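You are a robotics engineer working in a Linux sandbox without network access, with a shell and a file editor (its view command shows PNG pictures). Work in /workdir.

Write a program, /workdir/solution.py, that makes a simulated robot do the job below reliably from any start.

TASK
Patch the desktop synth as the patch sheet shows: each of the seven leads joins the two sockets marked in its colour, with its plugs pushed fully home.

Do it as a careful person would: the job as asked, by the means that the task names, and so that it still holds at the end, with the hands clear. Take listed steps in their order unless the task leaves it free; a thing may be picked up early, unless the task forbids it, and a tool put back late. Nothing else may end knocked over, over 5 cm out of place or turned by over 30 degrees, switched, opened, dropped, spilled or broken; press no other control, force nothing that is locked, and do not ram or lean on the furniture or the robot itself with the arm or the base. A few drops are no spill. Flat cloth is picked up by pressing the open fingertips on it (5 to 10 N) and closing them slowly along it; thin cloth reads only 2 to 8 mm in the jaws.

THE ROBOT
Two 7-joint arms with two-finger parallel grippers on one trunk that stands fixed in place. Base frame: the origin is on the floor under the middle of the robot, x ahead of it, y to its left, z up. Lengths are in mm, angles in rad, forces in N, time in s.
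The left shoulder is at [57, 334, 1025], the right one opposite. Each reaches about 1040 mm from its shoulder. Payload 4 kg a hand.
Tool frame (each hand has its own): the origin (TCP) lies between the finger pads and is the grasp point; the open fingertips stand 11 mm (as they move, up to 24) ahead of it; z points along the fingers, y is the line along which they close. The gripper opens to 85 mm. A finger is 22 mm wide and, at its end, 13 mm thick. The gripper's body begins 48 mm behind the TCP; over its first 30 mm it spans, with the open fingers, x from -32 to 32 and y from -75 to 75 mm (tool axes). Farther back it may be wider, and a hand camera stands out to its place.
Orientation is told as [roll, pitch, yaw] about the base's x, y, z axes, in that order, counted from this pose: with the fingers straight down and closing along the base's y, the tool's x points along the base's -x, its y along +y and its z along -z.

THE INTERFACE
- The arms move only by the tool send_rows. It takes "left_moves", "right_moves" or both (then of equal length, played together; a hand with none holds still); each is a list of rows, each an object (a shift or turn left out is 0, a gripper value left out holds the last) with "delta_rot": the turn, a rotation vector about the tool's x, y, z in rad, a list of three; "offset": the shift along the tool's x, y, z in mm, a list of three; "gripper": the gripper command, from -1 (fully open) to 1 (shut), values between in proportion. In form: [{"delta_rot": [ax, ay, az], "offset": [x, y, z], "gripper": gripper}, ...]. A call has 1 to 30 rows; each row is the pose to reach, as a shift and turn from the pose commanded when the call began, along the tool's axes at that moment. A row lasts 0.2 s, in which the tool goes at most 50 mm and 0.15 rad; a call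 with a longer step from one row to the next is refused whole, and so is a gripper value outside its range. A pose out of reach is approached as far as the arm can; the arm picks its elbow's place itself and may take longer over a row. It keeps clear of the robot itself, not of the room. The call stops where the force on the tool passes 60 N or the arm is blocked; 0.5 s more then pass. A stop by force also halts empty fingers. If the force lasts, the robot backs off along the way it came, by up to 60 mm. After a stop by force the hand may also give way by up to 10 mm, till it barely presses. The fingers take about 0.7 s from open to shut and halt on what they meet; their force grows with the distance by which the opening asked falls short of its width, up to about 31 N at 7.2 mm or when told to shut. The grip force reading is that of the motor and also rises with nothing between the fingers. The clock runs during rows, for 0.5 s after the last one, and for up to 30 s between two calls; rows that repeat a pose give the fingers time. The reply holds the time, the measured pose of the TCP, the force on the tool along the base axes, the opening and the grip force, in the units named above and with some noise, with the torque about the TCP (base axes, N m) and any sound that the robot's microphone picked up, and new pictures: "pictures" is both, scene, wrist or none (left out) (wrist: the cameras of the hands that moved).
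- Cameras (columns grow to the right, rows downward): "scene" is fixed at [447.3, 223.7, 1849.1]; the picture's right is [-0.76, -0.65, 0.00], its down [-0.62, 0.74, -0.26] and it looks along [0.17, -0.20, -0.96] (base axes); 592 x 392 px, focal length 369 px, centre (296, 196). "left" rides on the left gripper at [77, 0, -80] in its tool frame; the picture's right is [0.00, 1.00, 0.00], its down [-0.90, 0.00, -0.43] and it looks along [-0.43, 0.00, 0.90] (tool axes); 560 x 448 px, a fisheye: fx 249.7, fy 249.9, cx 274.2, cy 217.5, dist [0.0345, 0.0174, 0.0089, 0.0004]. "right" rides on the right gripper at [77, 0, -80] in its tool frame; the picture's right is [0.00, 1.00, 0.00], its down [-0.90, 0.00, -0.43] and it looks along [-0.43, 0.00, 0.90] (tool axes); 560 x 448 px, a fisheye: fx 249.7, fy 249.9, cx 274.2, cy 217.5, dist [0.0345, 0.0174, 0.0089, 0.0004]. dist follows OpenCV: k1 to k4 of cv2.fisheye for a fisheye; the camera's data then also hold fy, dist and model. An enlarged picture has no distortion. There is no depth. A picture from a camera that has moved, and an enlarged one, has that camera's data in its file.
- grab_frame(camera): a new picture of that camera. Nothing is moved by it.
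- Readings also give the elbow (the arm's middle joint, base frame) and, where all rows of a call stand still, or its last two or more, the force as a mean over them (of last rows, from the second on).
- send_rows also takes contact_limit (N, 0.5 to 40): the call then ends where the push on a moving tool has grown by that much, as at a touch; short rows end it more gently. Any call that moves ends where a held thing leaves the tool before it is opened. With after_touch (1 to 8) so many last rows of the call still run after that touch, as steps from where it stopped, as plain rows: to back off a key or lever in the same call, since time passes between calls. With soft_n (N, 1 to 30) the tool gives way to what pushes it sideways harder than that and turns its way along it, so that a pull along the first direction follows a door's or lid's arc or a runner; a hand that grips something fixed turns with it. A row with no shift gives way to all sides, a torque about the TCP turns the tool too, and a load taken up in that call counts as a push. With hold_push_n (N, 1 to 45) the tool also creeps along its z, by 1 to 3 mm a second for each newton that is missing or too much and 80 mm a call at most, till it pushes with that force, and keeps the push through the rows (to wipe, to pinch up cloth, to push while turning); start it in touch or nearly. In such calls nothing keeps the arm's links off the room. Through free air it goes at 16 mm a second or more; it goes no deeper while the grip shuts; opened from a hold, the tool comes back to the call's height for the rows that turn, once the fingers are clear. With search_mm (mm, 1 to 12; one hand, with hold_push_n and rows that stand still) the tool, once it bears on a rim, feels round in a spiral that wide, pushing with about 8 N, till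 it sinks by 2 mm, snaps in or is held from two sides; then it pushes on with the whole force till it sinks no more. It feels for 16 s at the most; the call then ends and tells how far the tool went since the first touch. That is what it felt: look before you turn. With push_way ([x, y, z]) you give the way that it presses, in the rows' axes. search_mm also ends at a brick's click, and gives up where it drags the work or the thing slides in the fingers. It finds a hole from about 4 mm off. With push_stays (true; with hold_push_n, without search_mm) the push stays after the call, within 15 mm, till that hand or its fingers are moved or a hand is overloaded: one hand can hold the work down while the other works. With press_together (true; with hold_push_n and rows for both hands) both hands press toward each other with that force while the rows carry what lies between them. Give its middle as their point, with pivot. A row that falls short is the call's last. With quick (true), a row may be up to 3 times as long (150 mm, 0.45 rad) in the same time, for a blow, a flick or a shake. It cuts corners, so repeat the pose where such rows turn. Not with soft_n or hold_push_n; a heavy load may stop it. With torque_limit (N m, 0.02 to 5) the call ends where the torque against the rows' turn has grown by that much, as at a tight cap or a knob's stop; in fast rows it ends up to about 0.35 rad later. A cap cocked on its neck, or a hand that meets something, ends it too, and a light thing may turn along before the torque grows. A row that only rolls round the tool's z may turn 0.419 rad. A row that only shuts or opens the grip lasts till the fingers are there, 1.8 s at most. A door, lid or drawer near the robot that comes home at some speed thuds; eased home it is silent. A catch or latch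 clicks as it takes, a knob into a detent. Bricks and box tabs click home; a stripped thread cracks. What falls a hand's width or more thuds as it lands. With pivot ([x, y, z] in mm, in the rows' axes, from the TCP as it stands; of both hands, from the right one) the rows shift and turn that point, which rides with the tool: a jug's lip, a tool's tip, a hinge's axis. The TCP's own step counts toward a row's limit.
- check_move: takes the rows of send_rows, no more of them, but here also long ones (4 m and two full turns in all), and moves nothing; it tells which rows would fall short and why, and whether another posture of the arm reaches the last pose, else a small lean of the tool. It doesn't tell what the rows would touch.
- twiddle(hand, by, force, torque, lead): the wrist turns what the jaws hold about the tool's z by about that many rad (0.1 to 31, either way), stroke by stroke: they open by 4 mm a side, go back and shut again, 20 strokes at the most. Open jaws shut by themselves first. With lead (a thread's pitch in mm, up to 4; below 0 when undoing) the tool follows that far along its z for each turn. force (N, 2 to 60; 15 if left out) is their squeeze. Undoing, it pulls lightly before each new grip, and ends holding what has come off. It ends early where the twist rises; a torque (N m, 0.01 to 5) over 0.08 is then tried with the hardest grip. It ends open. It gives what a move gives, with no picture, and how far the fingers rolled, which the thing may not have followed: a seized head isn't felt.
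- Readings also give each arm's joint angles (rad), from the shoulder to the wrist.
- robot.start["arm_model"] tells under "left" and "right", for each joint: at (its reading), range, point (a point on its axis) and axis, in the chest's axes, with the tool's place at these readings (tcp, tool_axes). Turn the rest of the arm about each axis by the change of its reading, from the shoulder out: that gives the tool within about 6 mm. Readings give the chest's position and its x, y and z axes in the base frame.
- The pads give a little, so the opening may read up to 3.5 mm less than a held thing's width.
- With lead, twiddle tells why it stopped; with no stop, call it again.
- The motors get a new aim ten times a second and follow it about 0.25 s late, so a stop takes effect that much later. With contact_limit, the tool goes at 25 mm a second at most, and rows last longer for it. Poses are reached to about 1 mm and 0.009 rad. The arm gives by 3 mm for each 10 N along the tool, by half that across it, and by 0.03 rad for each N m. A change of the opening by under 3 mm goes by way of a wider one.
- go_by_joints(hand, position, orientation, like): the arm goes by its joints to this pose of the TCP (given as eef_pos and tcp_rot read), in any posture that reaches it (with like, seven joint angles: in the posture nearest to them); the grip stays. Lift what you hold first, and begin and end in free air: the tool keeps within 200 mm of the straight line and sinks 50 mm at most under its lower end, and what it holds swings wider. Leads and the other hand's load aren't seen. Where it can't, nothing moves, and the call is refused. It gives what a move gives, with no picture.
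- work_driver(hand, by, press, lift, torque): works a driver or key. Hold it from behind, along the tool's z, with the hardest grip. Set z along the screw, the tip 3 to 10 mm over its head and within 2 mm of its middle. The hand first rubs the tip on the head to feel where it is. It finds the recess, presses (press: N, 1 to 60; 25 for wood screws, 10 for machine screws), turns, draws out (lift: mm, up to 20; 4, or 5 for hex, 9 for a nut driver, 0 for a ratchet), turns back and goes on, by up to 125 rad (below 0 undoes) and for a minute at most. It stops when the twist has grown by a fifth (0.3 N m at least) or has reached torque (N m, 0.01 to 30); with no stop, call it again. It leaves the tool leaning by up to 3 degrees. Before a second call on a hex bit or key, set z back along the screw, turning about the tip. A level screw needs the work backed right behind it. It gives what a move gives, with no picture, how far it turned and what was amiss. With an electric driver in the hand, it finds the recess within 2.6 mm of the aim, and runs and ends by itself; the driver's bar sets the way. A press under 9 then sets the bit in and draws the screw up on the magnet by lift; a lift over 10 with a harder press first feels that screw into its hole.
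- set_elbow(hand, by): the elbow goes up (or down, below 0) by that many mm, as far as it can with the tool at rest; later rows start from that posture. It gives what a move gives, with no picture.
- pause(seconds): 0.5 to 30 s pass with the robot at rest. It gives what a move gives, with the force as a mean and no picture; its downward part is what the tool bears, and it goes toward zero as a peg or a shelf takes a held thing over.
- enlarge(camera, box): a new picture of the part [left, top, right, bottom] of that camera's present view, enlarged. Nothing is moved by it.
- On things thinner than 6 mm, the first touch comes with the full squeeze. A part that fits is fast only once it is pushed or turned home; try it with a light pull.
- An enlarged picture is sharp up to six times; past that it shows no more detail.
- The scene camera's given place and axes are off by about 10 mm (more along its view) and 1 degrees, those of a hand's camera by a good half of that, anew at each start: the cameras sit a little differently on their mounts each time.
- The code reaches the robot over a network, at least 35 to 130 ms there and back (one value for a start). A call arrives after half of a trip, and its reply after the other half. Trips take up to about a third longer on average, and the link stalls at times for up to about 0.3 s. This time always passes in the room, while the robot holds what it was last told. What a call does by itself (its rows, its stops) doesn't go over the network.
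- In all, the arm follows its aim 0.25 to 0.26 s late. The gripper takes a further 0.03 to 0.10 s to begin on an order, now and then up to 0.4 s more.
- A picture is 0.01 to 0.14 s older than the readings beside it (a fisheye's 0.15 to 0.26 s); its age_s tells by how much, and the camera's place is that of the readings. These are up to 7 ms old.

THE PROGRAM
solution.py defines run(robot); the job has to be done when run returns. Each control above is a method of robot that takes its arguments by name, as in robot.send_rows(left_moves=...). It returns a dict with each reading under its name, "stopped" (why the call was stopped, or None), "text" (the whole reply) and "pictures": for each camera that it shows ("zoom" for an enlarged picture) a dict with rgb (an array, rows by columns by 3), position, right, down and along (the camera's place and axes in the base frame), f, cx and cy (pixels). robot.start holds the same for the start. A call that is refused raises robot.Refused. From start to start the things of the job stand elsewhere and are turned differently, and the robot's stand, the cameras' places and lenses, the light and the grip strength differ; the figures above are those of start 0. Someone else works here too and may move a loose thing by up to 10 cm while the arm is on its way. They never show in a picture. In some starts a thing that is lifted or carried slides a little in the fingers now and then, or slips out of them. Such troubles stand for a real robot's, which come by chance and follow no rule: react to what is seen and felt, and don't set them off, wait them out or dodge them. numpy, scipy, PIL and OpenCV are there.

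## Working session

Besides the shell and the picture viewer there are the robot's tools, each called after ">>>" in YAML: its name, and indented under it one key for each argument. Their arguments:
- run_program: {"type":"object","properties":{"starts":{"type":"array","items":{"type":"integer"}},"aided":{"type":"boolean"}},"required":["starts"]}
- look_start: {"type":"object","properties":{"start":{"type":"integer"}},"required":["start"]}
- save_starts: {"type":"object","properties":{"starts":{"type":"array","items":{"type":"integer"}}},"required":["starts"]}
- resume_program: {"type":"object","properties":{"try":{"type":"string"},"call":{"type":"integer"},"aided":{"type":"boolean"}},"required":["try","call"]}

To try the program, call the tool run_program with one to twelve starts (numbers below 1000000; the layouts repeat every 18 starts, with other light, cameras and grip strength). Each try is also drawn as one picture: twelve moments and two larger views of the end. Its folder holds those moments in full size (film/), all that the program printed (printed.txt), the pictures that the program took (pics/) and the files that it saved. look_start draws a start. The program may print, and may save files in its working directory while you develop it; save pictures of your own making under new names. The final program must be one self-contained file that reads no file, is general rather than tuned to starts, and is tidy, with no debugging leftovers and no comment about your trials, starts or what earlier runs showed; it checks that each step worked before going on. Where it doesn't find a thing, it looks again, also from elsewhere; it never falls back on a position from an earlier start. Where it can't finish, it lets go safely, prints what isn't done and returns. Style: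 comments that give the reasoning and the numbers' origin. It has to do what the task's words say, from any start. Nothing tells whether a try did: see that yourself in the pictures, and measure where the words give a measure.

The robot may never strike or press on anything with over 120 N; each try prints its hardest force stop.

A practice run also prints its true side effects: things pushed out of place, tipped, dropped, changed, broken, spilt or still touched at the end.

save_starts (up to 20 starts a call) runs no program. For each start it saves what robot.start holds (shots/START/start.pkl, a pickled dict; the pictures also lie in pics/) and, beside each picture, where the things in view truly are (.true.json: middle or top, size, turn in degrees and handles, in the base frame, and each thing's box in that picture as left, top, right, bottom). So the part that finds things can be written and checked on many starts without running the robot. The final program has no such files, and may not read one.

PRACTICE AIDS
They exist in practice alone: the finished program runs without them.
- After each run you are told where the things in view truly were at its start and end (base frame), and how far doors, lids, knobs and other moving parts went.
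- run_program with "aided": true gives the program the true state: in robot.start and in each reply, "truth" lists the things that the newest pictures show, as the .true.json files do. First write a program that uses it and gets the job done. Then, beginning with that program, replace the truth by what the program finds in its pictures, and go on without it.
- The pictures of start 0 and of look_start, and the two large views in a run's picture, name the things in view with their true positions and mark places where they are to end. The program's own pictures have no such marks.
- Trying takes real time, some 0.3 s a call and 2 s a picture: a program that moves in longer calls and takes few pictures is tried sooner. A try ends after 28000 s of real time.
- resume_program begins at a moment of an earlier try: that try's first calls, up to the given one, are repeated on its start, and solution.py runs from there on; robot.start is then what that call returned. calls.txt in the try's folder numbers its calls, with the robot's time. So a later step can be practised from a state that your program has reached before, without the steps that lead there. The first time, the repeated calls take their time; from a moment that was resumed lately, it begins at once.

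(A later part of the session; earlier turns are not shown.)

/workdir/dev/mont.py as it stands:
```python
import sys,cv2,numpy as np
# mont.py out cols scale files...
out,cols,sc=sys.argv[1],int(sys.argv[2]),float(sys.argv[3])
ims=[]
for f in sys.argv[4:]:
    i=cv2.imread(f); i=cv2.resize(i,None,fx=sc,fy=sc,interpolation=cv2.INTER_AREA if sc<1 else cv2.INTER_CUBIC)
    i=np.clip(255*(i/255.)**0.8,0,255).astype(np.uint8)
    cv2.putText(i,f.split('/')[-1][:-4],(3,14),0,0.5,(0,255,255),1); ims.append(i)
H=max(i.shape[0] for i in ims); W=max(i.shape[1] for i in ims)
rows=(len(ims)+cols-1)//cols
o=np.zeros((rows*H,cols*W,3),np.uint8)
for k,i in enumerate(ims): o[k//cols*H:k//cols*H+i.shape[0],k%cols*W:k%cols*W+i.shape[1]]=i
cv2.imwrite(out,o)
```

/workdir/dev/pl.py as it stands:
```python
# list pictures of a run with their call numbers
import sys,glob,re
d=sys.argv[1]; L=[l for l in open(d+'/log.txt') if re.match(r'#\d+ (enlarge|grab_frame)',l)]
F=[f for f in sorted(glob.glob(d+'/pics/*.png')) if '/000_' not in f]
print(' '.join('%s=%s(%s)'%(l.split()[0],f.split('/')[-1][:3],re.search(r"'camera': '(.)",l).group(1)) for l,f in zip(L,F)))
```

>>> run_program:
  starts: [3,8,12]

```text
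start 3: the program ran to its end; ended at 81 s after 31 calls; force stops 0; side effects: none; picture: runs/007_start3/film.png
truly, at the start (base frame, mm): red synth lead middle [725.0, 284.0, 743.0]; red synth plug middle [632.0, 248.0, 747.0], turned -101.0 degrees; red synth plug middle [625.0, 291.0, 747.0], turned 112.0 degrees; yellow synth lead middle [581.0, -10.0, 743.0]; yellow synth plug middle [548.0, 84.0, 747.0], turned 172.0 degrees; yellow synth plug middle [592.0, 89.0, 747.0], turned 66.0 degrees; white synth lead middle [716.0, -326.0, 747.0]; white synth plug middle [628.0, -363.0, 747.0], turned -67.0 degrees; white synth plug middle [623.0, -322.0, 749.0], turned -74.0 degrees; green synth lead middle [654.0, -250.0, 744.0]; green synth plug middle [571.0, -237.0, 747.0], turned -102.0 degrees; green synth plug middle [572.0, -193.0, 747.0], turned 95.0 degrees; blue synth lead middle [755.0, 350.0, 743.0]; blue synth plug middle [658.0, 373.0, 747.0], turned -136.0 degrees; blue synth plug middle [677.0, 412.0, 747.0], turned 82.0 degrees; orange synth lead middle [674.0, -441.0, 743.0]
truly, at the end (base frame, mm): red synth lead middle [725.0, 284.0, 743.0]; red synth plug middle [632.0, 248.0, 747.0], turned -101.0 degrees; red synth plug middle [625.0, 291.0, 747.0], turned 112.0 degrees; yellow synth lead middle [581.0, -10.0, 743.0]; yellow synth plug middle [548.0, 84.0, 747.0], turned 172.0 degrees; yellow synth plug middle [592.0, 89.0, 747.0], turned 66.0 degrees; white synth lead middle [716.0, -326.0, 747.0]; white synth plug middle [628.0, -363.0, 747.0], turned -67.0 degrees; white synth plug middle [623.0, -322.0, 749.0], turned -74.0 degrees; green synth lead middle [654.0, -250.0, 744.0]; green synth plug middle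 [571.0, -237.0, 747.0], turned -102.0 degrees; green synth plug middle [572.0, -193.0, 747.0], turned 95.0 degrees; blue synth lead middle [755.0, 350.0, 743.0]; blue synth plug middle [658.0, 373.0, 747.0], turned -136.0 degrees; blue synth plug middle [677.0, 412.0, 747.0], turned 82.0 degrees; orange synth lead middle [674.0, -441.0, 743.0]

start 8: the program ran to its end; ended at 79 s after 29 calls; force stops 0; side effects: none; picture: runs/007_start8/film.png
truly, at the start (base frame, mm): red synth lead middle [748.0, 287.0, 743.0]; red synth plug middle [652.0, 260.0, 747.0], turned -107.0 degrees; red synth plug middle [650.0, 304.0, 747.0], turned 106.0 degrees; yellow synth lead middle [559.0, -24.0, 743.0]; yellow synth plug middle [556.0, 76.0, 747.0], turned 154.0 degrees; yellow synth plug middle [599.0, 68.0, 747.0], turned 48.0 degrees; white synth lead middle [689.0, -353.0, 745.0]; white synth plug middle [598.0, -395.0, 747.0], turned 103.0 degrees; white synth plug middle [589.0, -358.0, 747.0], turned 97.0 degrees; green synth lead middle [665.0, -322.0, 743.0]; green synth plug middle [566.0, -303.0, 747.0], turned -121.0 degrees; green synth plug middle [584.0, -263.0, 747.0], turned 85.0 degrees; blue synth lead middle [777.0, 442.0, 743.0]; blue synth plug middle [689.0, 395.0, 747.0], turned -95.0 degrees; blue synth plug middle [677.0, 438.0, 747.0], turned 123.0 degrees; orange synth lead middle [771.0, -476.0, 743.0]
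truly, at the end (base frame, mm): red synth lead middle [748.0, 287.0, 743.0]; red synth plug middle [652.0, 260.0, 747.0], turned -107.0 degrees; red synth plug middle [650.0, 304.0, 747.0], turned 106.0 degrees; yellow synth lead middle [559.0, -24.0, 743.0]; yellow synth plug middle [556.0, 76.0, 747.0], turned 154.0 degrees; yellow synth plug middle [599.0, 68.0, 747.0], turned 48.0 degrees; white synth lead middle [689.0, -353.0, 745.0]; white synth plug middle [598.0, -395.0, 747.0], turned 103.0 degrees; white synth plug middle [589.0, -358.0, 747.0], turned 97.0 degrees; green synth lead middle [665.0, -322.0, 743.0]; green synth plug middle [566.0, -303.0, 747.0], turned -121.0 degrees; green synth plug middle [584.0, -263.0, 747.0], turned 85.0 degrees; blue synth lead middle [777.0, 442.0, 743.0]; blue synth plug middle [689.0, 395.0, 747.0], turned -95.0 degrees; blue synth plug middle [677.0, 438.0, 747.0], turned 123.0 degrees; orange synth lead middle [771.0, -476.0, 743.0]

start 12: the program ran to its end; ended at 81 s after 33 calls; force stops 0; side effects: none; picture: runs/007_start12/film.png
truly, at the start (base frame, mm): red synth lead middle [788.0, 336.0, 743.0]; red synth plug middle [692.0, 309.0, 747.0], turned -107.0 degrees; red synth plug middle [689.0, 353.0, 747.0], turned 107.0 degrees; yellow synth lead middle [562.0, -44.0, 743.0]; yellow synth plug middle [555.0, 55.0, 747.0], turned 156.0 degrees; yellow synth plug middle [599.0, 49.0, 747.0], turned 50.0 degrees; white synth lead middle [776.0, -339.0, 743.0]; white synth plug middle [676.0, -346.0, 747.0], turned -121.0 degrees; white synth plug middle [683.0, -302.0, 747.0], turned 119.0 degrees; green synth lead middle [666.0, -230.0, 743.0]; green synth plug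 middle [573.0, -267.0, 747.0], turned -103.0 degrees; green synth plug middle [566.0, -224.0, 747.0], turned 138.0 degrees; blue synth lead middle [701.0, 410.0, 743.0]; blue synth plug middle [601.0, 417.0, 747.0], turned -127.0 degrees; blue synth plug middle [614.0, 459.0, 747.0], turned 91.0 degrees; orange synth lead middle [678.0, -474.0, 743.0]
truly, at the end (base frame, mm): red synth lead middle [788.0, 336.0, 743.0]; red synth plug middle [692.0, 309.0, 747.0], turned -107.0 degrees; red synth plug middle [689.0, 353.0, 747.0], turned 107.0 degrees; yellow synth lead middle [562.0, -44.0, 743.0]; yellow synth plug middle [555.0, 55.0, 747.0], turned 156.0 degrees; yellow synth plug middle [599.0, 49.0, 747.0], turned 50.0 degrees; white synth lead middle [776.0, -339.0, 743.0]; white synth plug middle [676.0, -346.0, 747.0], turned -121.0 degrees; white synth plug middle [683.0, -302.0, 747.0], turned 119.0 degrees; green synth lead middle [666.0, -230.0, 743.0]; green synth plug middle [573.0, -267.0, 747.0], turned -103.0 degrees; green synth plug middle [566.0, -224.0, 747.0], turned 138.0 degrees; blue synth lead middle [701.0, 410.0, 743.0]; blue synth plug middle [601.0, 417.0, 747.0], turned -127.0 degrees; blue synth plug middle [614.0, 459.0, 747.0], turned 91.0 degrees; orange synth lead middle [678.0, -474.0, 743.0]
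```

```bash
cd /workdir; for s in 3 8 12; do grep -v "^#" runs/007_start$s/log.txt | cut -c1-220; python dev/pl.py runs/007_start$s; done; F=""; for s in 3 8 12; do F="$F $(ls runs/007_start$s/pics/*.png | tail -5 | tr '\n' ' ')"; done; python dev/mont.py v/a.png 5 0.68 $F
```

```text
  scan red [([626.1, 246.6, 746.7], [-0.98, -0.197], 0.89)]
  scan yellow [([546.2, 91.0, 746.7], [-0.114, 0.993], 0.87), ([590.2, 97.0, 746.7], [-0.114, 0.993], 0.72)]
  scan white [([616.2, -321.6, 746.7], [-0.99, 0.138], 1.0), ([622.4, -366.4, 746.7], [-0.878, -0.479], 1.0)]
  scan green [([563.3, -236.3, 746.7], [-1.0, 0.024], 1.0), ([563.6, -191.9, 746.7], [-0.999, 0.036], 1.0)]
  scan purple [([577.5, 162.2, 746.7], [-0.995, 0.096], 0.99), ([583.2, 206.0, 746.7], [-0.993, 0.114], 0.99)]
  scan red [([624.5, 247.9, 746.7], [-0.989, -0.15], 1.0), ([617.6, 291.0, 746.7], [-0.989, -0.15], 1.0)]
  scan yellow [([549.5, 92.9, 746.7], [-0.138, 0.99], 0.98), ([592.8, 98.2, 746.7], [-0.114, 0.993], 0.98)]
  scan white [([973.5, 242.3, 746.7], [0.387, 0.922], 0.95)]
  scan blue [([670.3, 416.7, 746.7], [-0.905, 0.426], 1.0), ([651.4, 377.9, 746.7], [-0.894, 0.447], 1.0)]
  scan purple [([580.2, 163.1, 746.7], [-0.995, 0.096], 1.0), ([584.7, 207.0, 746.7], [-0.993, 0.114], 1.0)]
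synth [709.319, -54.438, 794.705, 0.05] 0.49 wall -440.0 {'red': [0, 9], 'yellow': [1, 11], 'white': [2, 12], 'green': [3, 10], 'blue': [5, 14], 'orange': [6, 15], 'purple': [7, 13]}
mounts [([-0.23, -6.09, -1.04, 0.28, 1.02, 0.12], [-0.033, 0.005]), ([2.96, 1.77, 6.89, 0.54, 0.09, 0.32], [0.009, 0.069])]
lying {'red': 2, 'yellow': 2, 'white': 2, 'green': 2, 'purple': 2, 'blue': 2}
#4=007(r) #6=009(r) #7=010(r) #9=013(r) #11=015(r) #13=018(r) #16=022(l) #17=023(l) #19=025(l) #21=028(l) #23=030(l) #26=034(r) #28=037(r) #31=041(l)
  scan red [([654.0, 261.2, 747.4], [-0.999, -0.048], 0.85)]
  scan yellow [([555.5, 83.8, 747.4], [0.174, 0.985], 0.73)]
  scan white [([621.0, -352.7, 747.4], [0.985, 0.174], 1.0)]
  scan green [([558.0, -300.2, 747.4], [-0.917, 0.398], 1.0), ([576.1, -259.1, 747.4], [-0.908, 0.42], 1.0)]
  scan purple [([599.8, 181.2, 747.4], [-0.996, -0.084], 0.97)]
  scan red [([641.1, 302.3, 747.4], [-0.998, -0.06], 1.0), ([643.2, 258.5, 747.4], [-0.998, -0.066], 1.0)]
  scan yellow [([600.8, 74.2, 747.4], [0.197, 0.98], 0.98), ([557.0, 83.3, 747.4], [0.15, 0.989], 0.97)]
  scan blue [([669.4, 435.4, 747.4], [-0.968, -0.25], 1.0), ([681.6, 391.6, 747.4], [-0.959, -0.285], 1.0)]
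  scan purple [([596.8, 222.7, 747.4], [-0.996, -0.09], 1.0), ([601.4, 179.2, 747.4], [-0.996, -0.09], 1.0)]
synth [690.742, -41.255, 795.394, 0.002] 0.19 wall -440.0 {'red': [0, 9], 'yellow': [1, 11], 'white': [2, 12], 'green': [3, 10], 'blue': [5, 14], 'orange': [6, 15], 'purple': [7, 13]}
mounts [([2.8, -0.95, 5.27, 0.31, 0.95, 0.42], [-0.015, -0.037]), ([6.68, -0.85, -5.53, 0.12, 0.43, -0.73], [0.051, -0.015])]
lying {'red': 2, 'yellow': 2, 'white': 1, 'green': 2, 'purple': 2, 'blue': 2}
#2=003(r) #4=005(r) #5=006(r) #7=009(r) #9=011(r) #11=014(r) #14=018(l) #15=019(l) #17=021(l) #19=024(l) #21=026(l) #24=030(r) #26=033(r) #29=037(l)
  scan white [([667.1, -343.1, 747.2], [-0.989, 0.15], 0.99), ([672.0, -297.9, 747.2], [-0.985, 0.174], 0.87)]
  scan green [([564.9, -268.2, 747.2], [-0.985, -0.174], 1.0), ([557.4, -224.9, 747.2], [-0.985, -0.174], 1.0)]
  scan orange [([591.2, -412.2, 747.2], [-0.917, 0.398], 0.99), ([574.0, -452.3, 747.2], [-0.915, 0.404], 0.96)]
  scan red [([685.2, 316.0, 747.2], [-0.99, 0.138], 0.74)]
  scan yellow [([600.4, 56.6, 747.2], [0.15, 0.989], 0.76), ([556.8, 63.8, 747.2], [0.15, 0.989], 0.74)]
  scan white [([707.8, -303.1, 747.2], [0.993, -0.114], 0.84)]
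  scan green [([565.2, -266.8, 747.2], [-0.987, -0.162], 1.0), ([558.5, -223.8, 747.2], [-0.985, -0.174], 1.0)]
  scan purple [([583.1, 255.3, 747.2], [-0.908, 0.42], 1.0), ([564.4, 214.6, 747.2], [-0.917, 0.398], 0.99)]
  scan red [([684.5, 309.2, 747.2], [-0.999, -0.055], 1.0), ([682.2, 353.4, 747.2], [-0.999, -0.055], 1.0)]
  scan blue [([607.7, 462.5, 747.2], [-0.951, 0.308], 1.0), ([594.1, 420.0, 747.2], [-0.959, 0.285], 1.0)]
  scan purple [([563.8, 212.6, 747.2], [-0.917, 0.398], 1.0), ([581.3, 252.6, 747.2], [-0.917, 0.398], 1.0)]
synth [699.76, 2.848, 795.179, -0.091] 0.41 wall -520.151724548595 {'red': [0, 9], 'yellow': [1, 11], 'white': [2, 12], 'green': [3, 10], 'blue': [5, 14], 'orange': [6, 15], 'purple': [7, 13]}
mounts [([0.93, 0.91, -1.44, 0.43, -0.5, -1.37], [0.031, 0.012]), ([-5.15, -1.37, -10.81, -0.67, -0.35, -0.61], [0.07, 0.064])]
lying {'white': 2, 'green': 2, 'orange': 2, 'red': 2, 'yellow': 2, 'purple': 2, 'blue': 2}
#2=003(r) #4=005(r) #5=006(r) #7=009(r) #9=011(r) #11=014(r) #15=020(l) #16=021(l) #18=023(l) #20=026(l) #22=028(l) #25=032(r) #27=035(r) #28=036(r) #30=038(r) #33=042(l)
```

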